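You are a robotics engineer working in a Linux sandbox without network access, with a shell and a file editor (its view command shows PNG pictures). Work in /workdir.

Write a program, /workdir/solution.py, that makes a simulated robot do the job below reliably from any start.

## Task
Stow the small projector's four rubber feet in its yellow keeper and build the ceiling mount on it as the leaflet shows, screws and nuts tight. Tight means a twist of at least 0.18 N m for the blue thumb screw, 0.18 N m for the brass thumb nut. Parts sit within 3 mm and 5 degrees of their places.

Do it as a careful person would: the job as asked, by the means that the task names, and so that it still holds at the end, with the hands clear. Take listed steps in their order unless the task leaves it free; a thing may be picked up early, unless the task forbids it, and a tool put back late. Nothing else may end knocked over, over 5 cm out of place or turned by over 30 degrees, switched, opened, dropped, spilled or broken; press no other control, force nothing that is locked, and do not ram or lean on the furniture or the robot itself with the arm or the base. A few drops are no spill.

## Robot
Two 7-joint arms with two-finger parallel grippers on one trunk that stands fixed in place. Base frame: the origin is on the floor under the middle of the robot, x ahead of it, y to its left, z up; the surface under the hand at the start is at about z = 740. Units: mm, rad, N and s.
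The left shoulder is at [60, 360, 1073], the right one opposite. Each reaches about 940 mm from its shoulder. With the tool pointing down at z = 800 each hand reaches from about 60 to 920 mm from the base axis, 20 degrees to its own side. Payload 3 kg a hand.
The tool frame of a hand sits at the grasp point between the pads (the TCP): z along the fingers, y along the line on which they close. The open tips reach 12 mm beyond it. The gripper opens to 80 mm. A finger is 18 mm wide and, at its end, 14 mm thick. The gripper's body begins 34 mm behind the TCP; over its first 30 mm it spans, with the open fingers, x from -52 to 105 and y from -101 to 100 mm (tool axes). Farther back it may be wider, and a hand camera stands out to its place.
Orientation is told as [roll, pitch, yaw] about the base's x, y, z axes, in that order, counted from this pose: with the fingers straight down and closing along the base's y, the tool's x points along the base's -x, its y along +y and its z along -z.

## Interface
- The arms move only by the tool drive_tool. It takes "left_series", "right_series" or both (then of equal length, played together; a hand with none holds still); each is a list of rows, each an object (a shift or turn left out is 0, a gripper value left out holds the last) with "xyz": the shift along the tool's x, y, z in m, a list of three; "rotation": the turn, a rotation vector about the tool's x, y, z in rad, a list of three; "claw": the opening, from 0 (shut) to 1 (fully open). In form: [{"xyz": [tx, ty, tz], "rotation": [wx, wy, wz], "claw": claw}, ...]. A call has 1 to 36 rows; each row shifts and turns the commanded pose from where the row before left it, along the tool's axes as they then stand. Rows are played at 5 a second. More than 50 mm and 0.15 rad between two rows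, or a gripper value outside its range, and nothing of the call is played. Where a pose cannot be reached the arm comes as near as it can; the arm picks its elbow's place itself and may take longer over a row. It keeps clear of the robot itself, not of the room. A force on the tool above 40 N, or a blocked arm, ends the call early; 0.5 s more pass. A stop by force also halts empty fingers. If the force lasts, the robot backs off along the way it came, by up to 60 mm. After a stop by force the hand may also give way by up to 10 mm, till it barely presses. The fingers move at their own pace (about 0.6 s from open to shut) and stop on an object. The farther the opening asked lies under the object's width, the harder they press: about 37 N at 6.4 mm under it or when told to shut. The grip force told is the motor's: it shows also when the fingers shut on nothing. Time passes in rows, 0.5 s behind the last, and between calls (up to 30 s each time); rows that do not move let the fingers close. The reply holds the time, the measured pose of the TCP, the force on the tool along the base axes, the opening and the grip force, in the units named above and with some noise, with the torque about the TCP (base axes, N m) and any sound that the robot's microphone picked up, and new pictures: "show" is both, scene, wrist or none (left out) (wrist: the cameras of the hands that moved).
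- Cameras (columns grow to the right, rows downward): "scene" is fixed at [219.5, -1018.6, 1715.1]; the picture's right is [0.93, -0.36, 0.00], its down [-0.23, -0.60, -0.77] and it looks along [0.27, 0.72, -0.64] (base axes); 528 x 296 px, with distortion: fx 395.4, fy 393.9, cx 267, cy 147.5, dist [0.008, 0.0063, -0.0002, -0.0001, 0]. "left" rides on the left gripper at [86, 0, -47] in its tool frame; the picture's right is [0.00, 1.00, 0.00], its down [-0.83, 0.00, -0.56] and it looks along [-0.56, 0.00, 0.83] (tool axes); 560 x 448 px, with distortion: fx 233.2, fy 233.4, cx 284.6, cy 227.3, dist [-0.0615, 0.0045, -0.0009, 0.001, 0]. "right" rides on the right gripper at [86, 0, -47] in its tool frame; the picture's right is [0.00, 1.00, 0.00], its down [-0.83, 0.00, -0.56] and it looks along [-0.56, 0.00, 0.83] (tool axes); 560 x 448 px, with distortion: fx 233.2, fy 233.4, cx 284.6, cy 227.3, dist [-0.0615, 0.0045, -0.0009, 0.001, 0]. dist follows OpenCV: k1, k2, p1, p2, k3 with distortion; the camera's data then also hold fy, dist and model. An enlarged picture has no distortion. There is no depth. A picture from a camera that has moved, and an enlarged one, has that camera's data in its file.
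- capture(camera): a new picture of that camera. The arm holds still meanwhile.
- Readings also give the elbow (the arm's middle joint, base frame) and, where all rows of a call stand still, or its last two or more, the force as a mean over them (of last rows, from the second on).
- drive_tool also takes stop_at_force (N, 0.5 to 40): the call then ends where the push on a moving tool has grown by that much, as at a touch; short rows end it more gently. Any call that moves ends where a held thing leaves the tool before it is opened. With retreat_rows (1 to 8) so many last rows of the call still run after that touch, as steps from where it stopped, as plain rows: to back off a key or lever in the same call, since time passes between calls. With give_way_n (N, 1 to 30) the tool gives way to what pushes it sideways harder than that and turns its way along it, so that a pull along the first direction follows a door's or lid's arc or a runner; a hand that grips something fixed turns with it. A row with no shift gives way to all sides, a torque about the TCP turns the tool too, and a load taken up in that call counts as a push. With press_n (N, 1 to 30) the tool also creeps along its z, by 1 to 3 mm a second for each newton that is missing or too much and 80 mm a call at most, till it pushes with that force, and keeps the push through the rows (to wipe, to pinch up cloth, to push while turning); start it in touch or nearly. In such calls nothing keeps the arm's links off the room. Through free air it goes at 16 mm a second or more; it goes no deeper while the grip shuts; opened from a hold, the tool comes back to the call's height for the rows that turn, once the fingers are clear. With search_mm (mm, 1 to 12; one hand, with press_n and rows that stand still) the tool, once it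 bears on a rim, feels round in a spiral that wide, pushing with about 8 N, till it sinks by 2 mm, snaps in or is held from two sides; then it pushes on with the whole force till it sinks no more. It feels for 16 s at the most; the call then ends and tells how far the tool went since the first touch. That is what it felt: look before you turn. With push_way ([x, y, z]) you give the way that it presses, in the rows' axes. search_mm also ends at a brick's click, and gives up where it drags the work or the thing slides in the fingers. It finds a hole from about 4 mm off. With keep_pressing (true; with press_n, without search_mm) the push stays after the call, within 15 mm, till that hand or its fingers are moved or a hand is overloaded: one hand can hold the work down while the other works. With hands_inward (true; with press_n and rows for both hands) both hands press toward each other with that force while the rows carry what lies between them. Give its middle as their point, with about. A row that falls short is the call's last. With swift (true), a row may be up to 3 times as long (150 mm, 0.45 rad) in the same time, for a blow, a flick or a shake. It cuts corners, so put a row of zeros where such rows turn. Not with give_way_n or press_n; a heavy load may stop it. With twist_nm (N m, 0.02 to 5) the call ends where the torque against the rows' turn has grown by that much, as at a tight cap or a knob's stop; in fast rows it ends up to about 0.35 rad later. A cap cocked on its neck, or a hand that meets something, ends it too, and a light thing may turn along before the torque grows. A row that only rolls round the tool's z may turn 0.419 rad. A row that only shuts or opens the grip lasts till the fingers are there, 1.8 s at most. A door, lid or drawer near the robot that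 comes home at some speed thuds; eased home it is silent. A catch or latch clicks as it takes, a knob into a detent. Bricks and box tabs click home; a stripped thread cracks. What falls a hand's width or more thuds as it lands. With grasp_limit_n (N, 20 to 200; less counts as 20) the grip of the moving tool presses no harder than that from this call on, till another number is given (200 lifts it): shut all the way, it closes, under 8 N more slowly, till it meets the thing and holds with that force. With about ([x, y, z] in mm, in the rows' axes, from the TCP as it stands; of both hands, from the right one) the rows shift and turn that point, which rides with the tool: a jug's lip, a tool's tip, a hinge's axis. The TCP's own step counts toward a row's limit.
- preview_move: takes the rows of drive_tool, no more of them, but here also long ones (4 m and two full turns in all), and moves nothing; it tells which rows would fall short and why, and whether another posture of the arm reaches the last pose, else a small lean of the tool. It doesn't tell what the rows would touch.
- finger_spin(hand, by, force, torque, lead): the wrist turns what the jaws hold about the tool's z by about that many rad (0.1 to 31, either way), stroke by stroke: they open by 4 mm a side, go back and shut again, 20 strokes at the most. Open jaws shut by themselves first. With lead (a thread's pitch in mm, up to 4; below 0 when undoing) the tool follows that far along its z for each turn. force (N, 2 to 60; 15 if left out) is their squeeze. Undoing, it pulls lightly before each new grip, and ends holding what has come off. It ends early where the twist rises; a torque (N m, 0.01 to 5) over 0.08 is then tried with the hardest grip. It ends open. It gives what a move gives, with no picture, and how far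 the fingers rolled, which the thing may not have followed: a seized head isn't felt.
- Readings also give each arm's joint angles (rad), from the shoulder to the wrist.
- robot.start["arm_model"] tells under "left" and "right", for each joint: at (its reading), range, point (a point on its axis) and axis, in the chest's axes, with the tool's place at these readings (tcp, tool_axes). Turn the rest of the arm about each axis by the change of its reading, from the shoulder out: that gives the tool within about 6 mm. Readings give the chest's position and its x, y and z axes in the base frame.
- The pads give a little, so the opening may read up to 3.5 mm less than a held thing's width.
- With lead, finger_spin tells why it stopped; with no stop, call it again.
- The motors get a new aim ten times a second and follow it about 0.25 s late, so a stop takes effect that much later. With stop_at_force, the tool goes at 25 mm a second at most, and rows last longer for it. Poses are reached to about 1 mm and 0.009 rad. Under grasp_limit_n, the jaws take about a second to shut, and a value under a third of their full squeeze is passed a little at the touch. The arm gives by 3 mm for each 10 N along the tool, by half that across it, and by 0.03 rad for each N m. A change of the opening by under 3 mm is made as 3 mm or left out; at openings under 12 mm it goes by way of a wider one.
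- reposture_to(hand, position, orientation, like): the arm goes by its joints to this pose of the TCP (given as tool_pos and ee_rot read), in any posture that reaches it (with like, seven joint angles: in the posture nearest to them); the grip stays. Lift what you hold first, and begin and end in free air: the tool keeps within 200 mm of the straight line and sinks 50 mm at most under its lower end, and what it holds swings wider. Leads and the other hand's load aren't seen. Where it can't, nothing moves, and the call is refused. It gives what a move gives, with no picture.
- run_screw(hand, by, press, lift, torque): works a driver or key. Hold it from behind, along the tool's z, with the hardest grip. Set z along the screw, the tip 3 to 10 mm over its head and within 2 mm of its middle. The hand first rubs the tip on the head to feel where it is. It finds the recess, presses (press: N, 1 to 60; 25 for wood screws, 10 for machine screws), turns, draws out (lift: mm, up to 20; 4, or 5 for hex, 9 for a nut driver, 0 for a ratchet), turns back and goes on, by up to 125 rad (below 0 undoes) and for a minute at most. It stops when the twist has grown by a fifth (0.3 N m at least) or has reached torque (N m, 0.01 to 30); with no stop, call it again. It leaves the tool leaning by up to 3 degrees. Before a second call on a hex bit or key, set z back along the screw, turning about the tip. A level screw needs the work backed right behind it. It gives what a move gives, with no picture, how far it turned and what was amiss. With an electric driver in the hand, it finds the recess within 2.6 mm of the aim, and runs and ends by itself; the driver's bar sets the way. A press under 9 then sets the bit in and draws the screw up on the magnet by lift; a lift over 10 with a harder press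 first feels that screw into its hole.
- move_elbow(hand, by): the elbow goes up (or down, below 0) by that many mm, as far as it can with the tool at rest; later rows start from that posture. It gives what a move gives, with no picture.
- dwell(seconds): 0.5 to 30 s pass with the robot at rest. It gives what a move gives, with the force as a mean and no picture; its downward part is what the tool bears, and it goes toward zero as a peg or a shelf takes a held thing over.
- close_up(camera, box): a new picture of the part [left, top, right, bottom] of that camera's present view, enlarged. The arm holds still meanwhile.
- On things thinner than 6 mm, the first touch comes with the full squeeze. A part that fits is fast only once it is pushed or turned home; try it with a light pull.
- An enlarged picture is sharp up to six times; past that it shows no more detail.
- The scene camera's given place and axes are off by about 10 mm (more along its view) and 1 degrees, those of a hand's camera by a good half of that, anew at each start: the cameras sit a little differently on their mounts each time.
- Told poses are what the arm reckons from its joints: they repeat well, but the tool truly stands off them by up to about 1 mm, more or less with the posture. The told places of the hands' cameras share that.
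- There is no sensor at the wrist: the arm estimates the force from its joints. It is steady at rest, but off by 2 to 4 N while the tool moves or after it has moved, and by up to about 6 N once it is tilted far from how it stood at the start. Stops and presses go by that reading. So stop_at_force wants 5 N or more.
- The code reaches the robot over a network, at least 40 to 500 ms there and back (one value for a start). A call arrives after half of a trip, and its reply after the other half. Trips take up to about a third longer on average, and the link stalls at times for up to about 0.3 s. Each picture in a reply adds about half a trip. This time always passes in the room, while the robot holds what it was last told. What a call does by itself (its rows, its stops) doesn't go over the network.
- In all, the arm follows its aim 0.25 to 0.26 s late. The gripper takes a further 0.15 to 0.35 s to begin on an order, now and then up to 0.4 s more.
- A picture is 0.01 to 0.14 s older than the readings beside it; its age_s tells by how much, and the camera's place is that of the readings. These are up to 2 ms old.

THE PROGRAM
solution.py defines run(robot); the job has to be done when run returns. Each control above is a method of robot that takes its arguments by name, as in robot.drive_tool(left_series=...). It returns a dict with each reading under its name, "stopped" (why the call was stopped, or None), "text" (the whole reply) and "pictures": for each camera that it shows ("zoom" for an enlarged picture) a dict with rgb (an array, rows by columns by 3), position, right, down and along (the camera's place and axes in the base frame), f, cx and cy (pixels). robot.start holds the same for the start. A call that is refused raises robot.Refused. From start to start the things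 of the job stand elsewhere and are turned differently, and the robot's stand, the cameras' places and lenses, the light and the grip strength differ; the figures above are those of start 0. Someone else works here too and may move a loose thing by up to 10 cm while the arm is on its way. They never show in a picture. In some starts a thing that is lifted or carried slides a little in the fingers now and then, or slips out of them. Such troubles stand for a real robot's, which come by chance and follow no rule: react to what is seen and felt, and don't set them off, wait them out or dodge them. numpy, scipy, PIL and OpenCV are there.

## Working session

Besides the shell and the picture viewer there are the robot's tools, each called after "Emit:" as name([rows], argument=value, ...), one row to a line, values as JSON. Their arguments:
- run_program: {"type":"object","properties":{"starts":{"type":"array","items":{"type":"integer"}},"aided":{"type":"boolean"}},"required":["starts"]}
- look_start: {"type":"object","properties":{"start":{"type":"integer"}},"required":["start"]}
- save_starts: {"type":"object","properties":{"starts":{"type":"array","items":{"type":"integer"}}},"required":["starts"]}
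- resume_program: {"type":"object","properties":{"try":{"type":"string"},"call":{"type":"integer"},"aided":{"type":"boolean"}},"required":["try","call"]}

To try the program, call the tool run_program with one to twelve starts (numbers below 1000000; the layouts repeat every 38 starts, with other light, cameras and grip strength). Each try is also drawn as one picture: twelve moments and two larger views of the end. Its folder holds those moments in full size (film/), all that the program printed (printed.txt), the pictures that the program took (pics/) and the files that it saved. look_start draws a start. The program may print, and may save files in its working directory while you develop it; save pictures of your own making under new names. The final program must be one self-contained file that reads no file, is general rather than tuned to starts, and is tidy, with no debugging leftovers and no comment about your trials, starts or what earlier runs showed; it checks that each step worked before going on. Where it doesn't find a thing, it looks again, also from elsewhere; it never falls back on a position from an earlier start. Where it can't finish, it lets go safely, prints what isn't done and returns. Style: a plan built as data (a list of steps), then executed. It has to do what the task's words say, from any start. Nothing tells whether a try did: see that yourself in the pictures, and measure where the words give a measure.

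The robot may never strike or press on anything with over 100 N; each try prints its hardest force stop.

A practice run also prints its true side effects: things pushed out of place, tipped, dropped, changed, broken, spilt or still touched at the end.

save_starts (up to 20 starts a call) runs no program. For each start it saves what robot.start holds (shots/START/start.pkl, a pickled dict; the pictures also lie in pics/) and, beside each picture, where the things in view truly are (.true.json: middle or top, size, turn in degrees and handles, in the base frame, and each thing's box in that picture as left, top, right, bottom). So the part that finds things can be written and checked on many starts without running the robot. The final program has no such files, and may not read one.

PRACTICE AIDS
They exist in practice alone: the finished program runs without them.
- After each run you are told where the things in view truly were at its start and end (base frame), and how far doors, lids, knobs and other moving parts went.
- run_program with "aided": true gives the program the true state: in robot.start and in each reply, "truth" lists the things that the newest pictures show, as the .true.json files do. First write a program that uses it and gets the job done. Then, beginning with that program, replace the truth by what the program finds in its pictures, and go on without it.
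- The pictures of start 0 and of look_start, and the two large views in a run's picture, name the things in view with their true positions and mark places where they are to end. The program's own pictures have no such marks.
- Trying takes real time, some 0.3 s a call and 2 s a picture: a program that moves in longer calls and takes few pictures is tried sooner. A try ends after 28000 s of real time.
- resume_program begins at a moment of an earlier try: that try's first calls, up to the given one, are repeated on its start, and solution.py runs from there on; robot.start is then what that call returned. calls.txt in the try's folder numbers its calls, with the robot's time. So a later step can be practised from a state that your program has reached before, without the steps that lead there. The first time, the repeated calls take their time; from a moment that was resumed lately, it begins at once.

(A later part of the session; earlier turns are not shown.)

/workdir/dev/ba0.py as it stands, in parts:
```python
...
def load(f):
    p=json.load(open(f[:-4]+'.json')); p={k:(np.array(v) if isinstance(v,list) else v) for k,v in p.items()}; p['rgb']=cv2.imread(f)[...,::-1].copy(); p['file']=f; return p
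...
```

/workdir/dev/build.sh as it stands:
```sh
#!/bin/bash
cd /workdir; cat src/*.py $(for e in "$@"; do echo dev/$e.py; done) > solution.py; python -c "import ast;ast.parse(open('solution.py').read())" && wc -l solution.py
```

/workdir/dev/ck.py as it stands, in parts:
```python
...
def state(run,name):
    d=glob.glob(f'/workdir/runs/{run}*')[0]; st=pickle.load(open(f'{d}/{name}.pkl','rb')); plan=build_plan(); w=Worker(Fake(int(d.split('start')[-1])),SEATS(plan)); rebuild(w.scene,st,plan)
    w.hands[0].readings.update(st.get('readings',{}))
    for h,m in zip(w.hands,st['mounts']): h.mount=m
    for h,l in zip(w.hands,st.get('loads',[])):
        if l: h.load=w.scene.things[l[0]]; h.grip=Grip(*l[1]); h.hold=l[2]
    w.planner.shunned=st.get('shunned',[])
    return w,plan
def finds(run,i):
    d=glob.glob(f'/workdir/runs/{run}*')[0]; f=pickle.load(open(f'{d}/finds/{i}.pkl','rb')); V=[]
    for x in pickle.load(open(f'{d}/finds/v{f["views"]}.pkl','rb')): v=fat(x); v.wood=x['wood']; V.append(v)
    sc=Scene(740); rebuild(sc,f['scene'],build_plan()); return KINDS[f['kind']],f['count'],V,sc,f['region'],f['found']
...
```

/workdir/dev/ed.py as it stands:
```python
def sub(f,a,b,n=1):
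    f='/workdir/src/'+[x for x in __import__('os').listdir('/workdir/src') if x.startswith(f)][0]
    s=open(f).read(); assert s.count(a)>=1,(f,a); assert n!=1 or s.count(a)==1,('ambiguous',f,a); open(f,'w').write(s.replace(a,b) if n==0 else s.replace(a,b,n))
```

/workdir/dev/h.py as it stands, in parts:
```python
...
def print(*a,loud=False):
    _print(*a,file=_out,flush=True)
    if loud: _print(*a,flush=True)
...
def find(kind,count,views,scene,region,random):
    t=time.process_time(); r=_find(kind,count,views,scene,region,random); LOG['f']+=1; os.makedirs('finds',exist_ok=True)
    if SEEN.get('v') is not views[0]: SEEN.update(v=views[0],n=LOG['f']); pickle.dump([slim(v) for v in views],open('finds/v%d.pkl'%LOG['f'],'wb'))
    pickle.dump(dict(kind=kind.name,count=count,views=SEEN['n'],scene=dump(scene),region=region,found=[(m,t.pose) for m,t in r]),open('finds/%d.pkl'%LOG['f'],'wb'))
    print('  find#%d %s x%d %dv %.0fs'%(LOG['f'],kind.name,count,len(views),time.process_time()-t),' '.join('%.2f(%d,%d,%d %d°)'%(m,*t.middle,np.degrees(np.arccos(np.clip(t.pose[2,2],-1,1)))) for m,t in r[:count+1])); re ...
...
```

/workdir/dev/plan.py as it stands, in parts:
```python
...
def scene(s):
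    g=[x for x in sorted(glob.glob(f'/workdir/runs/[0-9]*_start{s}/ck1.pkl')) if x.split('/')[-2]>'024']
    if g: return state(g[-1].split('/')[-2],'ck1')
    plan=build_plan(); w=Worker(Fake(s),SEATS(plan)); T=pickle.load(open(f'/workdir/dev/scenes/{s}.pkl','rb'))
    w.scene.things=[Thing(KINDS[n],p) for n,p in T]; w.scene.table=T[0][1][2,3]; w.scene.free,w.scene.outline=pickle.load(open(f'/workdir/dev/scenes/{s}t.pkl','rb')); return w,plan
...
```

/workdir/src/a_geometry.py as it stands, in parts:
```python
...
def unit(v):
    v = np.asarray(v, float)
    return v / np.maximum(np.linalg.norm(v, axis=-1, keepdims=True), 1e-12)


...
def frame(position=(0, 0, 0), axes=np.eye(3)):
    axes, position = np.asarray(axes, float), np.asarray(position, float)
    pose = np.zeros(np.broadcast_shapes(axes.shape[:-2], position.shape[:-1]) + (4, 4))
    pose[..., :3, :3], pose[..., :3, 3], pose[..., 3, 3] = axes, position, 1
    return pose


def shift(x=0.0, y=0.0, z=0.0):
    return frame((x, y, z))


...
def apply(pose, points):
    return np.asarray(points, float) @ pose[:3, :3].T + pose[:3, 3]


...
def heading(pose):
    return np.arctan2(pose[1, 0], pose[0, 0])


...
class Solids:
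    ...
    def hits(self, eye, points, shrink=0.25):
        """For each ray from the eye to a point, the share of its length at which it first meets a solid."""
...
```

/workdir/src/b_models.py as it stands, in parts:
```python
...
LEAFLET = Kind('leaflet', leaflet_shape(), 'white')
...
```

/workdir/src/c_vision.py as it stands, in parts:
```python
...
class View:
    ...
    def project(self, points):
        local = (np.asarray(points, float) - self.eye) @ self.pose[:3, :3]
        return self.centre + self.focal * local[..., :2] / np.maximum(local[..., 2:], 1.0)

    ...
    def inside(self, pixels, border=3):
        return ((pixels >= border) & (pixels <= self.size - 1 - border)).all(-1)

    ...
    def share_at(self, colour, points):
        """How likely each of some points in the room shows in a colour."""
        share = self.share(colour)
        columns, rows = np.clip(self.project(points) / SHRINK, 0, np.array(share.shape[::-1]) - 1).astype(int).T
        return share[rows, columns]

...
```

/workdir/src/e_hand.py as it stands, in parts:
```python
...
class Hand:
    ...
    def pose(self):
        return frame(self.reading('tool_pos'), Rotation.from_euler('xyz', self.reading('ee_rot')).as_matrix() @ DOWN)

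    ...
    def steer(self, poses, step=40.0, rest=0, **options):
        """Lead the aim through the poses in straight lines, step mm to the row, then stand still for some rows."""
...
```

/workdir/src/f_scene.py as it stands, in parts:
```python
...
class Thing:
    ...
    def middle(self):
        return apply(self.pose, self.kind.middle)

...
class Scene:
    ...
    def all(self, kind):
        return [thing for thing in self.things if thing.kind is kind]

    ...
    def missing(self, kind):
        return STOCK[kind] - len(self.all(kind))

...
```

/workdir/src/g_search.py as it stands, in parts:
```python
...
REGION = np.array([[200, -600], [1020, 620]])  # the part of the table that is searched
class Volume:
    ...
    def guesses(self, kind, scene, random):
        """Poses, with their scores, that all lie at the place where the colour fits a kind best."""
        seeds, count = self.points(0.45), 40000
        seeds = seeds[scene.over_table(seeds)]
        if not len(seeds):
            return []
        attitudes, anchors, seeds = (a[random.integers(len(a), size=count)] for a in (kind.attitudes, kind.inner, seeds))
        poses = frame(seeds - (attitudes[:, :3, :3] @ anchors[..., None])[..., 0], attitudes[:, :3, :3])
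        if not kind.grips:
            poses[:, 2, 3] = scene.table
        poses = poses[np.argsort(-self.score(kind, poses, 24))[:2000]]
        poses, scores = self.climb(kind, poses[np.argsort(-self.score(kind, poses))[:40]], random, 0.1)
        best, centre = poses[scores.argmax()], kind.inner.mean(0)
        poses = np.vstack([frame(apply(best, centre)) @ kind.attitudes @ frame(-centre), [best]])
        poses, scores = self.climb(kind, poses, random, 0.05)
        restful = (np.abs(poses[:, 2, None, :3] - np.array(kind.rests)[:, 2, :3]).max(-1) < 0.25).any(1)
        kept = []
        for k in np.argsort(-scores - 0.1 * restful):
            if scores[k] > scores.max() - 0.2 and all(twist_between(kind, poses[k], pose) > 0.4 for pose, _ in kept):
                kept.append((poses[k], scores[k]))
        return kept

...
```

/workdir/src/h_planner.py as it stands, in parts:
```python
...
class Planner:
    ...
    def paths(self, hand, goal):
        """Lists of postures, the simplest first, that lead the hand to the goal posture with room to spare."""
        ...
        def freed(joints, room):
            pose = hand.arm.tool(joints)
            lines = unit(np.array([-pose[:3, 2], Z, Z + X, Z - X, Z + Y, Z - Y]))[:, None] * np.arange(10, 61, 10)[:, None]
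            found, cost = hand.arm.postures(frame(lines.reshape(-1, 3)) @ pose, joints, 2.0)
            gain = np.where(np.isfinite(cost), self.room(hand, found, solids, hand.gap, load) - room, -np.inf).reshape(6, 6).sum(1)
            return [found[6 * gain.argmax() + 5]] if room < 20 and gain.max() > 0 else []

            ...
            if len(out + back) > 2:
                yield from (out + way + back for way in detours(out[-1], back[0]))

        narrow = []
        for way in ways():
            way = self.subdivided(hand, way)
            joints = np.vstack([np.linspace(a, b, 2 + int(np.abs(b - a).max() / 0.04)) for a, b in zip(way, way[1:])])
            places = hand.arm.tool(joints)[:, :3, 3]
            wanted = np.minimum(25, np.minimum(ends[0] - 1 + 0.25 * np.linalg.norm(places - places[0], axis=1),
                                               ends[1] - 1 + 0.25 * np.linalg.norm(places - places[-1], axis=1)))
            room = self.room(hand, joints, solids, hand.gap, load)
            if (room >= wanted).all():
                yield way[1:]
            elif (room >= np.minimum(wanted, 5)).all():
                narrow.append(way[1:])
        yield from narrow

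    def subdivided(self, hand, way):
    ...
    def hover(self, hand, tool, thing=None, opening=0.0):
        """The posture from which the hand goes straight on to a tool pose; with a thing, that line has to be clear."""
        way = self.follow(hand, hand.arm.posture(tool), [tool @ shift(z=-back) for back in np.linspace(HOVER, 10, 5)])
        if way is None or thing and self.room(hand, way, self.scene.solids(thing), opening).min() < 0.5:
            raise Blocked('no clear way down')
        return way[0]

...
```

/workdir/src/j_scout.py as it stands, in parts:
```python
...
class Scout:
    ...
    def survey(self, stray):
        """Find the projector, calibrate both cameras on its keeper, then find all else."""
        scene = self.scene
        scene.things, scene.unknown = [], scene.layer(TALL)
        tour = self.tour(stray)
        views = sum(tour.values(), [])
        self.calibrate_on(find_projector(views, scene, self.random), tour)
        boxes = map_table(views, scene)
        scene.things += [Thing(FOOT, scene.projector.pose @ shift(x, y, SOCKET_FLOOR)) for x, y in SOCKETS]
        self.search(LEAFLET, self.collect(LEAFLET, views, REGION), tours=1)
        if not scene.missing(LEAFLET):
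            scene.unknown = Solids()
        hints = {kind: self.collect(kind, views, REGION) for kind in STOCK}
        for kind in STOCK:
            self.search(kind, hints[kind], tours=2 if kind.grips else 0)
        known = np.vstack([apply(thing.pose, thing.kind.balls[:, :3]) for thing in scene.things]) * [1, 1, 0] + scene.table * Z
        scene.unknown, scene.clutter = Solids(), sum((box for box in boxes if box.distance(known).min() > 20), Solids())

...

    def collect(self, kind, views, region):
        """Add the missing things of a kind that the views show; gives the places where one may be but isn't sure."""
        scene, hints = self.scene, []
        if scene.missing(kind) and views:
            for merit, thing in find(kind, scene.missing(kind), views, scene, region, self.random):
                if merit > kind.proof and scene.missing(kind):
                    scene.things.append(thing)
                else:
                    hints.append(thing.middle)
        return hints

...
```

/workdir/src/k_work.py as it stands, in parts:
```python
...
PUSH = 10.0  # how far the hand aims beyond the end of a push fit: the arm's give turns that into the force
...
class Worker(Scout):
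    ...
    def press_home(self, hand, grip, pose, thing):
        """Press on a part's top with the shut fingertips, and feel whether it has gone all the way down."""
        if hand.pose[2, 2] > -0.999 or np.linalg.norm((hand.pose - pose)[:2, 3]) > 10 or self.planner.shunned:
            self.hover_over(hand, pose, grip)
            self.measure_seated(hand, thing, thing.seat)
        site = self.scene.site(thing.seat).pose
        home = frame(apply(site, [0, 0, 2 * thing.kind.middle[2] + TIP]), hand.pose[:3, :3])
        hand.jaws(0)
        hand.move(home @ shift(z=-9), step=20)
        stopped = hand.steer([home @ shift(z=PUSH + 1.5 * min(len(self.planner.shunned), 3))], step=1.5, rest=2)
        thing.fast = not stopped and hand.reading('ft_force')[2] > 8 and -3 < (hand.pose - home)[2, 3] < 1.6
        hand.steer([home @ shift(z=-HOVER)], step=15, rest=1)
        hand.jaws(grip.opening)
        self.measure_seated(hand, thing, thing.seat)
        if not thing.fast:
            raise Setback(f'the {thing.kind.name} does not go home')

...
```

```bash
cd /workdir; cat > dev/t.py <<'E'
exec(open('/workdir/dev/ed.py').read())
sub('h',"""            wanted = np.minimum(25, np.minimum(ends[0] - 1 + 0.25 * np.linalg.norm(places - places[0], axis=1),
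                                               ends[1] - 1 + 0.25 * np.linalg.norm(places - places[-1], axis=1)))
            room = self.room(hand, joints, solids, hand.gap, load)
            if (room >= wanted).all():
                yield way[1:]
            elif (room >= np.minimum(wanted, 5)).all():
                narrow.append(way[1:])
        yield from narrow
""","""            away = np.linalg.norm(places - places[[0, -1], None], axis=2)
            wanted, least = (np.minimum(most, (ends[:, None] - 1 + rise * away).min(0)) for most, rise in ((25, 0.25), (5, 0.05)))
            room = self.room(hand, joints, solids, hand.gap, load)
            if (room >= wanted).all():
                yield way[1:]
            elif (room >= least).all():
                narrow.append((np.maximum(wanted - room, 0).sum(), way[1:]))
        yield from (way for _, way in sorted(narrow, key=lambda entry: entry[0]))
""")
sub('h',"""            lines = unit(np.array([-pose[:3, 2], Z, Z + X, Z - X, Z + Y, Z - Y]))[:, None] * np.arange(10, 61, 10)[:, None]
""","""            lines = unit(np.array([-pose[:3, 2], Z, Z + X, Z - X, Z + Y, Z - Y, -X]))[:, None] * np.arange(10, 61, 10)[:, None]
""")
sub('h',"- room, -np.inf).reshape(6, 6).sum(1)","- room, -np.inf).reshape(-1, 6).sum(1)")
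sub('j',"self.collect(LEAFLET, views, REGION), tours=1)","self.collect(LEAFLET, views, REGION, margin=0.1), tours=1)")
sub('j',"def collect(self, kind, views, region):","def collect(self, kind, views, region, margin=0.0):")
sub('j',"if merit > kind.proof and scene.missing(kind):","if merit > kind.proof + margin and scene.missing(kind):")
sub('k',"""        stopped = hand.steer([home @ shift(z=PUSH + 1.5 * min(len(self.planner.shunned), 3))], step=1.5, rest=2)
""","""        way = 0.15 * unit((hand.arm.shoulder - home[:3, 3]) * [1, 1, 0]) - Z  # under load the arm strays outward
        stopped = hand.steer([frame((PUSH + 1.5 * min(len(self.planner.shunned), 3)) * way) @ home], step=1.5, rest=2)
""")
E
python dev/t.py; bash dev/build.sh; cat > dev/t.py <<'E'
exec(open('/workdir/dev/plan.py').read())
w,plan=state('043_start27','sb2')
h=w.hands[0]; P=w.planner; sc=w.scene
goal=P.hover(h,P.shunned[-1])
L=list(P.paths(h,goal)); print(len(L),L[:1])
for run in ('043_start27','042_start27','041_start27','042_start0','043_start25'):
    a=finds(run,1); t=time.time()
    print(run,[(round(m,2),t.middle.round()) for m,t in find(a[0],1,a[2],a[3],a[4],np.random.default_rng(1))])
E
sed -i '1a import time' dev/t.py; python dev/t.py; grep -h 'find#1 leaflet' runs/0[0-3]*_start0/log.txt | tail -3
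```

```text
2580 solution.py
13 [[array([0.07, 0.55, 0.21, 1.62, 0.32, 0.97, 0.02]), array([-0.35,  0.92,  0.54,  1.35,  0.13,  0.94, -1.63]), array([-0.2 ,  1.2 ,  0.49,  0.79,  0.08,  1.19, -1.59])]]
043_start27 [(np.float64(0.48), array([997.,  82., 871.])), (np.float64(0.38), array([852.,  96., 871.])), (np.float64(0.32), array([911.,  38., 870.])), (np.float64(0.26), array([833.,  30., 871.])), (np.float64(0.21), array([866., 208., 871.])), (np.float64(0.18), array([947.,  41., 872.]))]
042_start27 [(np.float64(0.7), array([ 968., -317.,  871.])), (np.float64(0.5), array([999.,  81., 871.])), (np.float64(0.4), array([851.,  97., 871.])), (np.float64(0.24), array([1057.,   71.,  868.])), (np.float64(0.22), array([832.,  32., 871.])), (np.float64(0.2), array([941., 149., 870.]))]
041_start27 [(np.float64(0.59), array([991.,  84., 873.]))]
042_start0 [(np.float64(0.58), array([906.,  17., 874.]))]
043_start25 [(np.float64(0.56), array([990.,  28., 875.]))]
  find#1 leaflet x1 60v 3s 0.69(905,16,873 0°)
  find#1 leaflet x1 60v 3s 0.72(904,16,874 0°)
  find#1 leaflet x1 60v 4s 0.53(907,13,871 0°)
```

```bash
cd /workdir; sed -n 1,30p dev/show.py | cut -c1-220; sed -n '/^class View/,/^def fit/p' src/c_vision.py
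```

```text
# usage: show.py RUN ids... [c=cols s=scale] : overlays (green=new, magenta=old if o=1)
exec(open('/workdir/dev/env.py').read())
KINDS={k.name:k for k in globals().values() if isinstance(k,Kind)}
def fat(d): return View(dict(rgb=cv2.imdecode(d['jpg'],1),f=d['f'],cx=d['cx'],cy=d['cy']),d['pose'],Solids(*d['hand']))
def load(run,i):
    d=pickle.load(open(glob.glob(f'/workdir/runs/{run}*/fits/{i}.pkl')[0],'rb')); d['views']=[fat(v) for v in d['views']]; d['blockers']=Solids(*d['blockers']); d['kind']=KINDS[d['kind']]; d['shape']=Shape().include(d['k
if __name__=='__main__' and len(sys.argv)>2:
    o=dict(c=4,s=.7,o=0,g=.7,n=1); o.update({a[0]:float(a[2:]) for a in sys.argv[2:] if '=' in a}); I=[];L=[]
    for i in sys.argv[2:]:
        if '=' in i: continue
        d=load(sys.argv[1],i)
        for v in d['views'][:4]: I.append(draw(v,[(d['shape'],d['new'])]*int(o['n'])+[(d['shape'],d['old'])]*int(o['o']),d['blockers'],o['g'])); L.append(i)
    sheet(I,'/workdir/m1.png',int(o['c']),o['s'],labels=L)
class View:
    """An undistorted picture with its camera's pose, the solids of the hand that took it and its hues of wood."""

    def __init__(self, picture, pose, hand=Solids(), wood=0.0):
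        self.rgb = np.ascontiguousarray(picture['rgb'])
        self.focal, self.centre = picture['f'], np.array([picture['cx'], picture['cy']])
        self.size = np.array(self.rgb.shape[1::-1])
        self.pose, self.hand, self.wood = pose, hand, wood
        self.cache = {}

    @property
    def eye(self):
        return self.pose[:3, 3]

    def project(self, points):
        local = (np.asarray(points, float) - self.eye) @ self.pose[:3, :3]
        return self.centre + self.focal * local[..., :2] / np.maximum(local[..., 2:], 1.0)

    def scale(self, point):
        """Pixels to the mm at a point."""
        return self.focal / max((point - self.eye) @ self.pose[:3, 2], 20.0)

    def inside(self, pixels, border=3):
        return ((pixels >= border) & (pixels <= self.size - 1 - border)).all(-1)

    def share(self, colour):
        """How likely each pixel of the small picture has a colour."""
        if 'colours' not in self.cache:
            small = cv2.resize(self.rgb, None, fx=1 / SHRINK, fy=1 / SHRINK, interpolation=cv2.INTER_AREA)
            found = hues(small) - self.wood
            odds = np.array([(1 + (((found - mean) / spread) ** 2).sum(-1) / 8) ** -5.5 / np.prod(spread) ** 0.5
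                             for _, mean, spread in COLOURS], np.float32)
            self.cache['colours'] = odds / (odds.sum(0) + 0.02)
        return self.cache['colours'][[name == colour for name, _, _ in COLOURS]].sum(0)

    def share_at(self, colour, points):
        """How likely each of some points in the room shows in a colour."""
        share = self.share(colour)
        columns, rows = np.clip(self.project(points) / SHRINK, 0, np.array(share.shape[::-1]) - 1).astype(int).T
        return share[rows, columns]

    def small_lens(self):
        """The matrix that takes a direction (base axes) to its pixel in the small picture."""
        x, y = self.centre - (SHRINK - 1) / 2
        return np.array([[self.focal, 0, x], [0, self.focal, y], [0, 0, SHRINK]]) @ self.pose[:3, :3].T

    def heights(self, solids):
        """For each pixel of the small picture, the height at which its ray meets the solids (0 where it doesn't)."""
        key = solids.poses.tobytes() + self.pose.tobytes()
        if key not in self.cache:
            found = np.zeros(self.share('wood').shape, np.float32)
            pixels = self.project(solids.hulls()) / SHRINK
            boxes = np.clip([pixels.min(1) - 3, pixels.max(1) + 4], 0, found.shape[::-1]).astype(int)
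            for k in np.flatnonzero((boxes[1] > boxes[0]).all(1)):
                rows, columns = np.mgrid[boxes[0, k, 1]:boxes[1, k, 1], boxes[0, k, 0]:boxes[1, k, 0]].reshape(2, -1)
                rays = unit(np.c_[columns, rows, np.ones(len(rows))] @ np.linalg.inv(self.small_lens()).T)
                length = Solids(solids.poses[k], solids.sizes[k]).hits(self.eye, self.eye + rays, -2.0)
                height = np.where(np.isfinite(length), self.eye[2] + np.minimum(length, 1e4) * rays[:, 2], 0)
                found[rows, columns] = np.maximum(found[rows, columns], height)
            self.cache[key] = found if found.any() else 0.0
        return self.cache[key]

    def contrast(self, pixels, normals, blur):
        """Relative colour step across the given normals (one for each row of pixels)."""
        if blur not in self.cache:
            image = self.rgb.astype(np.float32)
            light = cv2.GaussianBlur(image.mean(-1), (0, 0), 4 + 2 * blur) + 14
            smooth = cv2.GaussianBlur(image, (0, 0), blur)
            gx, gy = (cv2.Sobel(smooth, -1, *d, scale=np.hypot(blur, 0.9) * 2.5 / 8) for d in ((1, 0), (0, 1)))
            self.cache[blur] = np.dstack([(gx * gx - gy * gy).mean(-1), 2 * (gx * gy).mean(-1)]) / light[..., None] ** 2
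        tensor = cv2.remap(self.cache[blur], pixels.astype(np.float32), None, cv2.INTER_LINEAR)
        nx, ny = normals[:, :1], normals[:, 1:]
        return np.sqrt(np.maximum(tensor[..., 0] * (nx * nx - ny * ny) + tensor[..., 1] * 2 * nx * ny, 0))

    def edges(self, shape, pose, blockers, most=450):
        """The model's edge points and tangents (model frame) that this picture can show."""
        points, tangents = shape.facing(apply(inverse(pose), self.eye))
        world = apply(pose, points)
        keep = np.flatnonzero(self.inside(self.project(world), 5))
        if len(keep) > most:
            keep = keep[np.linspace(0, len(keep) - 1, most).astype(int)]
        if len(keep):
            middle = world[keep].mean(0)
            span = np.linalg.norm(world[keep] - middle, axis=1).max()
            others = blockers + self.hand
            line = middle + np.linspace(0, 1, 24)[:, None] * (self.eye - middle)
            close = others.distances(line).min(1) < span + 12
            others = Solids(others.poses[close], others.sizes[close])
            keep = keep[(shape.solids.moved(pose) + others).hits(self.eye, world[keep]) > 0.999]
        return points[keep], tangents[keep]

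    def normals(self, points, tangents):
        pixels = self.project(points)
        way = unit(self.project(points + 0.05 * tangents) - pixels)
        return pixels, np.c_[-way[:, 1], way[:, 0]]

    def match(self, pixels, normals, reach):
        """The likeliest edge within reach (pixels) along each normal: its offset and a weight."""
        offsets = np.arange(-int(reach) - 2, int(reach) + 3)
        line = pixels[:, None] + offsets[:, None] * normals[:, None]
        aside = 2.0 * normals[:, None, ::-1] * [-1, 1]
        profile = sum(self.contrast(line + k * aside, normals, 1.0) for k in (-1, 0, 1)) / 3
        left, mid, right = profile[:, :-2], profile[:, 1:-1], profile[:, 2:]
        firm = np.clip(mid - 0.02, 0, None) / (mid + 0.09) * ((mid >= left) & (mid > right))
        k = (firm * np.exp(-0.5 * (offsets[1:-1] / (0.8 * reach)) ** 2)).argmax(1)
        left, mid, right, firm = (a[np.arange(len(k)), k] for a in (left, mid, right, firm))
        return offsets[1:-1][k] + np.clip(0.5 * (right - left) / (2 * mid - left - right + 1e-9), -0.5, 0.5), firm

    def best_shift(self, pixels, normals, reach):
        """The shift of a whole set of edge points, up to reach (pixels), that covers the most edges."""
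        best, step = np.zeros(2), max(reach / 12, 1.0)
        pixels, normals = pixels[::1 + len(pixels) // 200], normals[::1 + len(pixels) // 200]
        steps = np.arange(-np.ceil(reach / step), np.ceil(reach / step) + 1) * step
        shifts = np.stack(np.meshgrid(steps, steps), -1).reshape(-1, 2)
        step_up = self.contrast(pixels[:, None] + shifts, normals, 1.0 if step < 1.6 else 2.5)
        score = (step_up / (step_up + 0.12)).mean(0) * (1 - 0.08 * dot(shifts, shifts) / reach ** 2)
        return best + shifts[score.argmax()]


def evidence(found):
    """Ranks fits of one thing in the same views: edges that show count for it, those that don't against it."""
    return found.count * (found.support - 0.3) if found.support > 0.3 else found.support - 0.3


def pixel_rates(view, points, centre):
    """How the pixels of points move with a shift of the body and a turn of it about centre (n x 2 x 6)."""
    axes = view.pose[:3, :3]
    local = (points - view.eye) @ axes
    by_shift = (axes.T[:2] - (local[:, :2] / local[:, 2:])[:, :, None] * axes[:, 2]) * view.focal / local[:, 2:, None]
    return np.dstack([by_shift, np.cross((points - centre)[:, None], by_shift)])


def fit(shape, pose, views, spread, blockers=Solids(), search=0.0, reach=1.5, play=0.25, axes=np.eye(3)):
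```

```bash
cd /workdir; cat > dev/t.py <<'E'
exec(open('/workdir/dev/plan.py').read())
_m=measure; R=[]
def measure(kind,poses,views,*a):
    r=_m(kind,poses,views,*a); 
    inner=apply(r.pose,kind.inner); sh=[]
    for v in views:
        k=v.inside(v.project(inner))&((a[0]+v.hand).hits(v.eye,inner)>.97)
        sh+=list(v.share_at('white',inner[k]))
    print('   from',apply(poses[0],kind.middle).round(),'->',apply(r.pose,kind.middle).round(),'%.0f'%np.degrees(heading(r.pose)),'sup %.2f n %d'%(r.support,r.count),'white %.2f (%d)'%(np.mean(sh),len(sh))); R.append(r); return r
for run in ('042_start27','043_start27','042_start0','043_start25','043_start34','043_start36'):
    a=finds(run,1); print(run,len(LEAFLET.shape.edges))
    find(a[0],1,a[2],a[3],a[4],np.random.default_rng(1))
E
python dev/t.py
```

```text
042_start27 241
   from [926.  71. 872.] -> [998.  82. 872.] 2 sup 0.50 n 425 white 0.74 (886)
   from [945.  82. 872.] -> [999.  81. 871.] 2 sup 0.53 n 395 white 0.74 (890)
   from [895.  77. 872.] -> [941. 149. 870.] 164 sup 0.25 n 99 white 0.70 (946)
   from [965.  91. 872.] -> [1057.   71.  868.] 1 sup 0.28 n 135 white 0.69 (715)
   from [859. 101. 872.] -> [851.  97. 871.] -180 sup 0.48 n 126 white 0.54 (1367)
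   from [842.  31. 872.] -> [832.  32. 871.] -179 sup 0.25 n 169 white 0.38 (1479)
   from [ 981. -386.  872.] -> [ 968. -317.  871.] 90 sup 0.83 n 136 white 0.11 (546)
043_start27 241
   from [926.  71. 872.] -> [992.  83. 871.] -0 sup 0.47 n 386 white 0.75 (911)
   from [946.  87. 872.] -> [997.  82. 871.] 2 sup 0.50 n 424 white 0.74 (886)
   from [896.  78. 872.] -> [947.  41. 872.] -154 sup 0.23 n 81 white 0.75 (891)
   from [964.  85. 872.] -> [911.  38. 870.] -160 sup 0.41 n 89 white 0.66 (1086)
   from [858. 105. 872.] -> [852.  96. 871.] -180 sup 0.45 n 125 white 0.56 (1362)
   from [840.  34. 872.] -> [833.  30. 871.] -179 sup 0.29 n 172 white 0.37 (1476)
   from [883. 139. 872.] -> [866. 208. 871.] 143 sup 0.24 n 173 white 0.40 (946)
042_start0 241
   from [853.   2. 872.] -> [906.  17. 874.] 1 sup 0.63 n 286 white 0.74 (1355)
043_start25 241
   from [943.  35. 872.] -> [990.  28. 875.] -0 sup 0.59 n 441 white 0.80 (894)
043_start34 241
   from [928. -39. 872.] -> [986. -34. 872.] -0 sup 0.71 n 269 white 0.76 (828)
043_start36 241
   from [935.  23. 872.] -> [939.  32. 873.] 0 sup 0.75 n 360 white 0.80 (1240)
```

```bash
cd /workdir; cat > dev/t.py <<'E'
exec(open('/workdir/dev/plan.py').read())
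for d in sorted(glob.glob('runs/0[34]*/finds/1.pkl')):
    f=pickle.load(open(d,'rb'))
    if f['kind']=='leaflet' and f['found']: print(d[5:16],' '.join('%.2f:%.0f'%(m,np.degrees(heading(p))) for m,p in f['found'][:2]),end=' | ')
E
python dev/t.py
```

```text
031_start1/ 0.60:2 | 031_start24 0.87:-0 | 031_start31 0.72:-0 | 031_start9/ 0.73:0 | 035_start2/ 0.72:-0 | 035_start3/ 0.78:-0 | 035_start6/ 0.78:1 | 035_start7/ 0.71:-0 | 038_start10 0.69:-0 | 038_start14 0.73:-2 | 038_start17 0.72:-1 | 038_start8/ 0.69:0 | 039_start18 0.78:-2 | 039_start19 0.71:0 | 039_start20 0.66:1 | 039_start22 0.74:-0 | 040_start13 0.66:-0 | 040_start31 0.72:-0 | 040_start32 0.63:-1 | 040_start5/ 0.68:1 | 041_start23 0.64:0 | 041_start25 0.63:0 | 041_start26 0.68:-0 | 041_start27 0.52:-0 | 041_start28 0.69:2 | 041_start29 0.68:-0 | 041_start30 0.74:0 | 041_start33 0.66:1 | 042_start0/ 0.52:2 0.37:164 | 042_start1/ 0.70:2 | 042_start10 0.75:0 | 042_start2/ 0.71:-0 | 042_start23 0.68:0 | 042_start25 0.64:0 | 042_start27 0.49:2 0.46:157 | 042_start3/ 0.76:-0 | 042_start33 0.69:1 | 042_start4/ 0.80:0 | 042_start6/ 0.79:1 | 042_start8/ 0.70:0 | 043_start23 0.73:0 | 043_start25 0.56:-0 | 043_start27 0.51:157 0.48:2 | 043_start33 0.72:1 | 043_start34 0.61:-0 | 043_start35 0.71:0 | 043_start36 0.71:0 | 043_start37 0.61:-1 | 
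```

```bash
cd /workdir; cat > dev/t.py <<'E'
exec(open('/workdir/dev/ed.py').read())
sub('j',"self.collect(LEAFLET, views, REGION, margin=0.1), tours=1)","self.collect(LEAFLET, views, REGION), tours=1)")
sub('j',"def collect(self, kind, views, region, margin=0.0):","def collect(self, kind, views, region):")
sub('j',"if merit > kind.proof + margin and scene.missing(kind):","if merit > kind.proof and scene.missing(kind):")
sub('g',"""    if not kind.grips:
        return 1.0
""","""    if not kind.grips:
        return 0.5 if kind is LEAFLET and thing.pose[0, 0] < 0.7 else 1.0  # a leaflet is put up to face its reader
""")
E
python dev/t.py; mkdir -p bak/c12b; cp src/* bak/c12b; bash dev/build.sh h
```

```text
2704 solution.py
```

Emit:
run_program(starts=[27,7,9,12,14,15,16,22])

```text
start 27: the program ran to its end; ended at 2347 s after 1647 calls; force stops 0; side effects: none; picture: runs/044_start27/film.png
truly, at the start (base frame, mm): small projector middle [687.0, 69.0, 787.0], turned -2.0 degrees; rubber foot middle [585.0, 10.0, 838.0], turned -2.0 degrees; rubber foot middle [589.0, 154.0, 838.0], turned -2.0 degrees; rubber foot middle [785.0, 5.0, 838.0], turned -2.0 degrees; rubber foot middle [789.0, 149.0, 838.0], turned -2.0 degrees; white spacer middle [482.0, 46.0, 749.0], turned 80.0 degrees; white spacer middle [516.0, -80.0, 749.0], turned 41.0 degrees; white spacer middle [525.0, 100.0, 749.0], turned -94.0 degrees; white spacer middle [636.0, -206.0, 757.0], turned 179.0 degrees; mount arm middle [666.0, 428.0, 752.0], turned -114.0 degrees; mount arm middle [545.0, 289.0, 764.0], turned -109.0 degrees; mount disc middle [819.0, -198.0, 764.0], turned -86.0 degrees; drop post middle [862.0, 200.0, 784.0], turned -89.0 degrees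; red locking pin middle [603.0, -234.0, 764.0], turned -90.0 degrees; blue thumb screw middle [860.0, 94.0, 753.0], turned -120.0 degrees; blue thumb screw middle [624.0, -113.0, 761.0], turned -14.0 degrees
truly, at the end (base frame, mm): small projector middle [600.0, 51.0, 787.0], turned 5.0 degrees; rubber foot middle [624.0, -18.0, 831.0], turned 34.0 degrees; rubber foot middle [587.0, -22.0, 831.0], turned 19.0 degrees; rubber foot middle [660.0, -16.0, 831.0], turned 34.0 degrees; rubber foot middle [552.0, -24.0, 831.0], turned 19.0 degrees; white spacer middle [506.0, -18.0, 838.0], turned 109.0 degrees; white spacer middle [495.0, 126.0, 838.0], turned 147.0 degrees; white spacer middle [693.0, 141.0, 838.0], turned 164.0 degrees; white spacer middle [705.0, -2.0, 838.0], turned -141.0 degrees; mount arm middle [523.0, 55.0, 846.0], turned -176.0 degrees; mount arm middle [677.0, 68.0, 846.0], turned 5.0 degrees; mount disc middle [601.0, 60.0, 872.0], turned -175.0 degrees; drop post middle [601.0, 60.0, 895.0], turned -176.0 degrees; red locking pin middle [601.0, 49.0, 878.0], turned 4.0 degrees; blue thumb screw middle [693.0, 142.0, 846.0], turned 74.0 degrees; blue thumb screw middle [494.0, 126.0, 846.0], turned 172.0 degrees
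DONE t 2346 cpu 111 | pull | pull | pull | 10:thumb screw is not seen where it should be | pull | 19:thumb screw or something else was in way of fingers (6 events)

start 7: the program ran to its end; ended at 2047 s after 1418 calls; force stops 0; side effects: none; picture: runs/044_start7/film.png
truly, at the start (base frame, mm): small projector middle [709.0, -22.0, 787.0], turned -88.0 degrees; rubber foot middle [644.0, 76.0, 838.0], turned -88.0 degrees; rubber foot middle [788.0, 81.0, 838.0], turned -88.0 degrees; rubber foot middle [652.0, -124.0, 838.0], turned -88.0 degrees; rubber foot middle [796.0, -118.0, 838.0], turned -88.0 degrees; white spacer middle [700.0, -282.0, 757.0], turned -164.0 degrees; white spacer middle [882.0, -124.0, 749.0], turned 100.0 degrees; white spacer middle [878.0, -72.0, 749.0], turned -50.0 degrees; white spacer middle [537.0, -86.0, 749.0], turned -147.0 degrees; mount arm middle [681.0, 354.0, 754.0], turned 52.0 degrees; mount arm middle [540.0, 194.0, 756.0], turned -82.0 degrees; mount disc middle [818.0, -292.0, 764.0], turned -90.0 degrees; drop post middle [814.0, 325.0, 784.0], turned 78.0 degrees; red locking pin middle [601.0, -337.0, 764.0], turned -90.0 degrees; blue thumb screw middle [719.0, -196.0, 761.0], turned -12.0 degrees; blue thumb screw middle [537.0, -141.0, 753.0], turned -147.0 degrees
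truly, at the end (base frame, mm): small projector middle [659.0, 36.0, 787.0], turned -85.0 degrees; rubber foot middle [583.0, 84.0, 831.0], turned -55.0 degrees; rubber foot middle [592.0, -24.0, 831.0], turned -70.0 degrees; rubber foot middle [586.0, 47.0, 831.0], turned -100.0 degrees; rubber foot middle [590.0, 11.0, 831.0], turned -102.0 degrees; white spacer middle [751.0, -56.0, 838.0], turned 140.0 degrees; white spacer middle [733.0, 143.0, 838.0], turned 140.0 degrees; white spacer middle [608.0, -69.0, 838.0], turned -180.0 degrees; white spacer middle [590.0, 131.0, 838.0], turned -78.0 degrees; mount arm middle [678.0, -40.0, 846.0], turned -85.0 degrees; mount arm middle [663.0, 116.0, 846.0], turned 94.0 degrees; mount disc middle [672.0, 38.0, 872.0], turned -84.0 degrees; drop post middle [673.0, 38.0, 895.0], turned 96.0 degrees; red locking pin middle [661.0, 37.0, 878.0], turned -86.0 degrees; blue thumb screw middle [608.0, -69.0, 846.0], turned -117.0 degrees; blue thumb screw middle [589.0, 130.0, 846.0], turned 2.0 degrees
DONE t 2047 cpu 100 | pull | 10:right arm was stopped: stopped (right hand): held thing left | pull | 20:thumb screw is not seen where it should be (4 events)

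start 9: the program ran to its end; ended at 1738 s after 1326 calls; force stops 1, the hardest at 40 N; side effects: none; picture: runs/044_start9/film.png
truly, at the start (base frame, mm): small projector middle [669.0, 89.0, 787.0], turned -86.0 degrees; rubber foot middle [601.0, 185.0, 838.0], turned -86.0 degrees; rubber foot middle [745.0, 195.0, 838.0], turned -86.0 degrees; rubber foot middle [615.0, -15.0, 838.0], turned -86.0 degrees; rubber foot middle [759.0, -4.0, 838.0], turned -86.0 degrees; white spacer middle [737.0, -323.0, 749.0], turned -165.0 degrees; white spacer middle [601.0, -313.0, 749.0], turned -102.0 degrees; white spacer middle [434.0, -234.0, 749.0], turned 134.0 degrees; white spacer middle [457.0, 82.0, 749.0], turned -172.0 degrees; mount arm middle [444.0, 420.0, 753.0], turned 101.0 degrees; mount arm middle [547.0, 303.0, 764.0], turned -75.0 degrees; mount disc middle [774.0, -171.0, 764.0], turned -91.0 degrees; drop post middle [894.0, 383.0, 784.0], turned 33.0 degrees; red locking pin middle [551.0, -237.0, 764.0], turned -90.0 degrees; blue thumb screw middle [496.0, -39.0, 753.0], turned -47.0 degrees; blue thumb screw middle [540.0, -149.0, 757.0], turned 30.0 degrees
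truly, at the end (base frame, mm): small projector middle [669.0, 88.0, 787.0], turned -86.0 degrees; rubber foot middle [596.0, 101.0, 831.0], turned -71.0 degrees; rubber foot middle [593.0, 138.0, 831.0], turned -71.0 degrees; rubber foot middle [598.0, 65.0, 831.0], turned -41.0 degrees; rubber foot middle [601.0, 29.0, 831.0], turned -101.0 degrees; white spacer middle [614.0, -15.0, 838.0], turned -90.0 degrees; white spacer middle [758.0, -6.0, 838.0], turned -62.0 degrees; white spacer middle [600.0, 183.0, 838.0], turned -175.0 degrees; mount arm middle [674.0, 167.0, 846.0], turned 94.0 degrees; mount arm middle [685.0, 12.0, 846.0], turned -87.0 degrees; mount disc middle [680.0, 89.0, 872.0], turned -86.0 degrees; drop post middle [680.0, 89.0, 895.0], turned 93.0 degrees; red locking pin middle [670.0, 88.0, 878.0], turned -86.0 degrees; blue thumb screw middle [758.0, -6.0, 846.0], turned -173.0 degrees; blue thumb screw middle [615.0, -16.0, 846.0], turned -28.0 degrees; blue thumb screw middle [600.0, 184.0, 846.0], turned 127.0 degrees
DONE t 1738 cpu 74 | 5:rubber foot does not go home | 19:thumb screw is not seen where it should be (2 events)

start 12: the program ran to its end; ended at 1929 s after 1461 calls; force stops 0; side effects: none; picture: runs/044_start12/film.png
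truly, at the start (base frame, mm): small projector middle [781.0, 17.0, 787.0], turned -178.0 degrees; rubber foot middle [879.0, 82.0, 838.0], turned -178.0 degrees; rubber foot middle [883.0, -62.0, 838.0], turned -178.0 degrees; rubber foot middle [679.0, 75.0, 838.0], turned -178.0 degrees; rubber foot middle [684.0, -69.0, 838.0], turned -178.0 degrees; white spacer middle [759.0, -148.0, 749.0], turned -140.0 degrees; white spacer middle [569.0, -216.0, 749.0], turned -18.0 degrees; white spacer middle [574.0, -55.0, 749.0], turned -164.0 degrees; white spacer middle [719.0, -434.0, 749.0], turned 125.0 degrees; mount arm middle [682.0, 309.0, 753.0], turned -127.0 degrees; mount arm middle [672.0, 213.0, 764.0], turned -90.0 degrees; mount disc middle [895.0, -360.0, 764.0], turned 44.0 degrees; drop post middle [933.0, 213.0, 769.0], turned 155.0 degrees; red locking pin middle [651.0, -337.0, 764.0], turned -90.0 degrees; blue thumb screw middle [565.0, -391.0, 753.0], turned -34.0 degrees; blue thumb screw middle [644.0, -248.0, 761.0], turned -156.0 degrees
truly, at the end (base frame, mm): small projector middle [668.0, 47.0, 787.0], turned 179.0 degrees; rubber foot middle [687.0, 119.0, 831.0], turned -151.0 degrees; rubber foot middle [616.0, 119.0, 831.0], turned -121.0 degrees; rubber foot middle [723.0, 118.0, 831.0], turned -136.0 degrees; rubber foot middle [651.0, 119.0, 831.0], turned -136.0 degrees; white spacer middle [768.0, -37.0, 838.0], turned -128.0 degrees; white spacer middle [570.0, 109.0, 838.0], turned 5.0 degrees; white spacer middle [769.0, 107.0, 838.0], turned -111.0 degrees; white spacer middle [567.0, -35.0, 838.0], turned 173.0 degrees; mount arm middle [746.0, 35.0, 846.0], turned 0.0 degrees; mount arm middle [590.0, 36.0,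 846.0], turned 179.0 degrees; mount disc middle [668.0, 36.0, 872.0], turned -1.0 degrees; drop post middle [668.0, 36.0, 895.0], turned 179.0 degrees; red locking pin middle [668.0, 47.0, 878.0], turned 7.0 degrees; blue thumb screw middle [569.0, 109.0, 846.0], turned 136.0 degrees; blue thumb screw middle [567.0, -35.0, 846.0], turned -102.0 degrees
DONE t 1929 cpu 88 | pull | 1:thumb nut is not seen where it should be | pull (3 events)

start 14: the program ran to its end; ended at 2482 s after 1603 calls; force stops 0; side effects: none; picture: runs/044_start14/film.png
truly, at the start (base frame, mm): small projector middle [689.0, 80.0, 787.0], turned -90.0 degrees; rubber foot middle [628.0, 180.0, 838.0], turned -90.0 degrees; rubber foot middle [772.0, 180.0, 838.0], turned -90.0 degrees; rubber foot middle [628.0, -20.0, 838.0], turned -90.0 degrees; rubber foot middle [772.0, -20.0, 838.0], turned -90.0 degrees; white spacer middle [465.0, -296.0, 749.0], turned 127.0 degrees; white spacer middle [523.0, -43.0, 749.0], turned -47.0 degrees; white spacer middle [432.0, -152.0, 749.0], turned 155.0 degrees; white spacer middle [716.0, -319.0, 749.0], turned -77.0 degrees; mount arm middle [641.0, 400.0, 764.0], turned 95.0 degrees; mount arm middle [648.0, 328.0, 764.0], turned -85.0 degrees; mount disc middle [847.0, -265.0, 764.0], turned 18.0 degrees; drop post middle [895.0, 423.0, 784.0], turned -20.0 degrees; red locking pin middle [585.0, -225.0, 764.0], turned -88.0 degrees; blue thumb screw middle [843.0, 115.0, 753.0], turned 178.0 degrees; blue thumb screw middle [495.0, -169.0, 753.0], turned 145.0 degrees
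truly, at the end (base frame, mm): small projector middle [654.0, 105.0, 787.0], turned -94.0 degrees; rubber foot middle [586.0, 165.0, 831.0], turned -79.0 degrees; rubber foot middle [583.0, 129.0, 831.0], turned -79.0 degrees; rubber foot middle [582.0, 93.0, 831.0], turned -49.0 degrees; rubber foot middle [578.0, 56.0, 831.0], turned -124.0 degrees; white spacer middle [586.0, 10.0, 838.0], turned 131.0 degrees; white spacer middle [600.0, 209.0, 838.0], turned -47.0 degrees; white spacer middle [729.0, 0.0, 838.0], turned 164.0 degrees; white spacer middle [744.0, 198.0, 838.0], turned 178.0 degrees; mount arm middle [671.0, 182.0, 846.0], turned 86.0 degrees; mount arm middle [659.0, 27.0, 846.0], turned -95.0 degrees; mount disc middle [666.0, 105.0, 872.0], turned 86.0 degrees; drop post middle [666.0, 105.0, 895.0], turned -94.0 degrees; red locking pin middle [655.0, 106.0, 878.0], turned -95.0 degrees; blue thumb screw middle [586.0, 10.0, 846.0], turned -103.0 degrees; blue thumb screw middle [601.0, 209.0, 846.0], turned 28.0 degrees
DONE t 2482 cpu 105 | pull | pull | 11:right arm was stopped: stopped (right hand): held thing left | 14:left arm was stopped: stopped (left hand): held thing left t | 20:thumb screw could not be lifted | 20:left arm finds no clear path | 20:left arm finds no clear path | 20:left arm finds no clear path (11 events)

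start 15: the program ran to its end; ended at 2262 s after 1460 calls; force stops 1, the hardest at 40 N; side effects: none; picture: runs/044_start15/film.png
truly, at the start (base frame, mm): small projector middle [635.0, 124.0, 787.0], turned -180.0 degrees; rubber foot middle [735.0, 185.0, 838.0], turned -180.0 degrees; rubber foot middle [735.0, 41.0, 838.0], turned -180.0 degrees; rubber foot middle [535.0, 185.0, 838.0], turned -180.0 degrees; rubber foot middle [535.0, 41.0, 838.0], turned -180.0 degrees; white spacer middle [888.0, 121.0, 749.0], turned -90.0 degrees; white spacer middle [535.0, -304.0, 749.0], turned -37.0 degrees; white spacer middle [653.0, -36.0, 749.0], turned -8.0 degrees; white spacer middle [498.0, -52.0, 749.0], turned -176.0 degrees; mount arm middle [602.0, 435.0, 752.0], turned -32.0 degrees; mount arm middle [701.0, 303.0, 764.0], turned -85.0 degrees; mount disc middle [862.0, -145.0, 764.0], turned 12.0 degrees; drop post middle [899.0, 264.0, 769.0], turned 120.0 degrees; red locking pin middle [651.0, -237.0, 764.0], turned -90.0 degrees; blue thumb screw middle [806.0, 95.0, 753.0], turned 41.0 degrees; blue thumb screw middle [730.0, -271.0, 757.0], turned -66.0 degrees
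truly, at the end (base frame, mm): small projector middle [604.0, 146.0, 787.0], turned 178.0 degrees; rubber foot middle [660.0, 216.0, 831.0], turned -167.0 degrees; rubber foot middle [552.0, 219.0, 831.0], turned -152.0 degrees; rubber foot middle [624.0, 217.0, 831.0], turned -167.0 degrees; rubber foot middle [589.0, 218.0, 831.0], turned -158.0 degrees; white spacer middle [506.0, 210.0, 838.0], turned 58.0 degrees; white spacer middle [501.0, 67.0, 838.0], turned 1.0 degrees; white spacer middle [701.0, 60.0, 838.0], turned -33.0 degrees; white spacer middle [705.0, 204.0, 838.0], turned 87.0 degrees; mount arm middle [682.0, 133.0, 846.0], turned -2.0 degrees; mount arm middle [525.0, 138.0, 846.0], turned 178.0 degrees; mount disc middle [604.0, 136.0, 872.0], turned -2.0 degrees; drop post middle [603.0, 136.0, 895.0], turned 178.0 degrees; red locking pin middle [604.0, 147.0, 878.0], turned 176.0 degrees; blue thumb screw middle [501.0, 66.0, 846.0], turned 17.0 degrees; blue thumb screw middle [701.0, 60.0, 846.0], turned 175.0 degrees
DONE t 2262 cpu 103 | 7:rubber foot does not sit in its place | pull | 17:thumb screw is not seen where it should be (3 events)

start 16: the program ran to its end; ended at 2515 s after 2108 calls; force stops 0; side effects: none; picture: runs/044_start16/film.png
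truly, at the start (base frame, mm): small projector middle [456.0, 114.0, 787.0], turned 178.0 degrees; rubber foot middle [558.0, 172.0, 838.0], turned 178.0 degrees; rubber foot middle [553.0, 28.0, 838.0], turned 178.0 degrees; rubber foot middle [358.0, 179.0, 838.0], turned 178.0 degrees; rubber foot middle [353.0, 35.0, 838.0], turned 178.0 degrees; white spacer middle [759.0, 153.0, 749.0], turned -144.0 degrees; white spacer middle [395.0, -42.0, 749.0], turned 107.0 degrees; white spacer middle [590.0, -113.0, 757.0], turned -10.0 degrees; white spacer middle [720.0, 165.0, 749.0], turned 80.0 degrees; mount arm middle [583.0, 508.0, 754.0], turned 62.0 degrees; mount arm middle [611.0, 374.0, 764.0], turned -89.0 degrees; mount disc middle [792.0, -226.0, 764.0], turned 178.0 degrees; drop post middle [827.0, 252.0, 775.0], turned 56.0 degrees; red locking pin middle [535.0, -187.0, 764.0], turned -84.0 degrees; blue thumb screw middle [575.0, -284.0, 753.0], turned -105.0 degrees; blue thumb screw middle [724.0, -98.0, 753.0], turned -25.0 degrees
truly, at the end (base frame, mm): small projector middle [457.0, 129.0, 787.0], turned -178.0 degrees; rubber foot middle [508.0, 203.0, 831.0], turned -148.0 degrees; rubber foot middle [473.0, 202.0, 831.0], turned -133.0 degrees; rubber foot middle [401.0, 198.0, 831.0], turned -163.0 degrees; rubber foot middle [437.0, 200.0, 831.0], turned -148.0 degrees; white spacer middle [555.0, 193.0, 838.0], turned -113.0 degrees; white spacer middle [560.0, 50.0, 838.0], turned 101.0 degrees; white spacer middle [356.0, 187.0, 838.0], turned 80.0 degrees; white spacer middle [361.0, 43.0, 838.0], turned 59.0 degrees; mount arm middle [536.0, 120.0, 846.0], turned 2.0 degrees; mount arm middle [380.0, 116.0, 846.0], turned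 -178.0 degrees; mount disc middle [459.0, 120.0, 872.0], turned 2.0 degrees; drop post middle [827.0, 252.0, 775.0], turned 56.0 degrees; red locking pin middle [535.0, -187.0, 764.0], turned -84.0 degrees; blue thumb screw middle [555.0, 194.0, 846.0], turned -1.0 degrees; blue thumb screw middle [361.0, 42.0, 846.0], turned -104.0 degrees
ENOUGH at 34 t 2515 cpu 281 | 18:right arm finds no clear path | 18:right arm finds no clear path | 20:thumb screw or something else was in way of fingers | 20:thumb screw is not seen where it should be | 27:thumb screw could not be turned | 32:projector is not seen where it should be | 34:no drop post is to be found | 34:no drop post is to be found (8 events)

start 22: the program ran to its end; ended at 1823 s after 1378 calls; force stops 0; side effects: none; picture: runs/044_start22/film.png
truly, at the start (base frame, mm): small projector middle [639.0, 30.0, 787.0], turned -90.0 degrees; rubber foot middle [578.0, 130.0, 838.0], turned -90.0 degrees; rubber foot middle [722.0, 130.0, 838.0], turned -90.0 degrees; rubber foot middle [578.0, -70.0, 838.0], turned -90.0 degrees; rubber foot middle [722.0, -70.0, 838.0], turned -90.0 degrees; white spacer middle [612.0, -184.0, 757.0], turned 118.0 degrees; white spacer middle [475.0, 13.0, 749.0], turned 126.0 degrees; white spacer middle [370.0, -220.0, 749.0], turned 35.0 degrees; white spacer middle [552.0, -312.0, 757.0], turned 174.0 degrees; mount arm middle [817.0, 80.0, 752.0], turned -2.0 degrees; mount arm middle [631.0, 376.0, 753.0], turned -171.0 degrees; mount disc middle [770.0, -220.0, 764.0], turned -90.0 degrees; drop post middle [856.0, 355.0, 784.0], turned 155.0 degrees; red locking pin middle [562.0, -276.0, 764.0], turned -91.0 degrees; blue thumb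 screw middle [561.0, -155.0, 761.0], turned -113.0 degrees; blue thumb screw middle [835.0, -108.0, 753.0], turned -72.0 degrees
truly, at the end (base frame, mm): small projector middle [626.0, 37.0, 787.0], turned -86.0 degrees; rubber foot middle [553.0, 50.0, 831.0], turned -57.0 degrees; rubber foot middle [551.0, 87.0, 831.0], turned -56.0 degrees; rubber foot middle [556.0, 14.0, 831.0], turned -116.0 degrees; rubber foot middle [558.0, -22.0, 831.0], turned -116.0 degrees; white spacer middle [716.0, -57.0, 838.0], turned 143.0 degrees; white spacer middle [701.0, 142.0, 838.0], turned 86.0 degrees; white spacer middle [558.0, 132.0, 838.0], turned 65.0 degrees; white spacer middle [572.0, -67.0, 838.0], turned -125.0 degrees; mount arm middle [632.0, 115.0, 846.0], turned 94.0 degrees; mount arm middle [643.0, -40.0, 846.0], turned -86.0 degrees; mount disc middle [638.0, 39.0, 872.0], turned -87.0 degrees; drop post middle [639.0, 39.0, 895.0], turned 93.0 degrees; red locking pin middle [627.0, 38.0, 878.0], turned -86.0 degrees; blue thumb screw middle [558.0, 133.0, 846.0], turned 61.0 degrees; blue thumb screw middle [702.0, 142.0, 846.0], turned -104.0 degrees
DONE t 1823 cpu 87 | pull | 20:thumb screw could not be lifted (2 events)
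```

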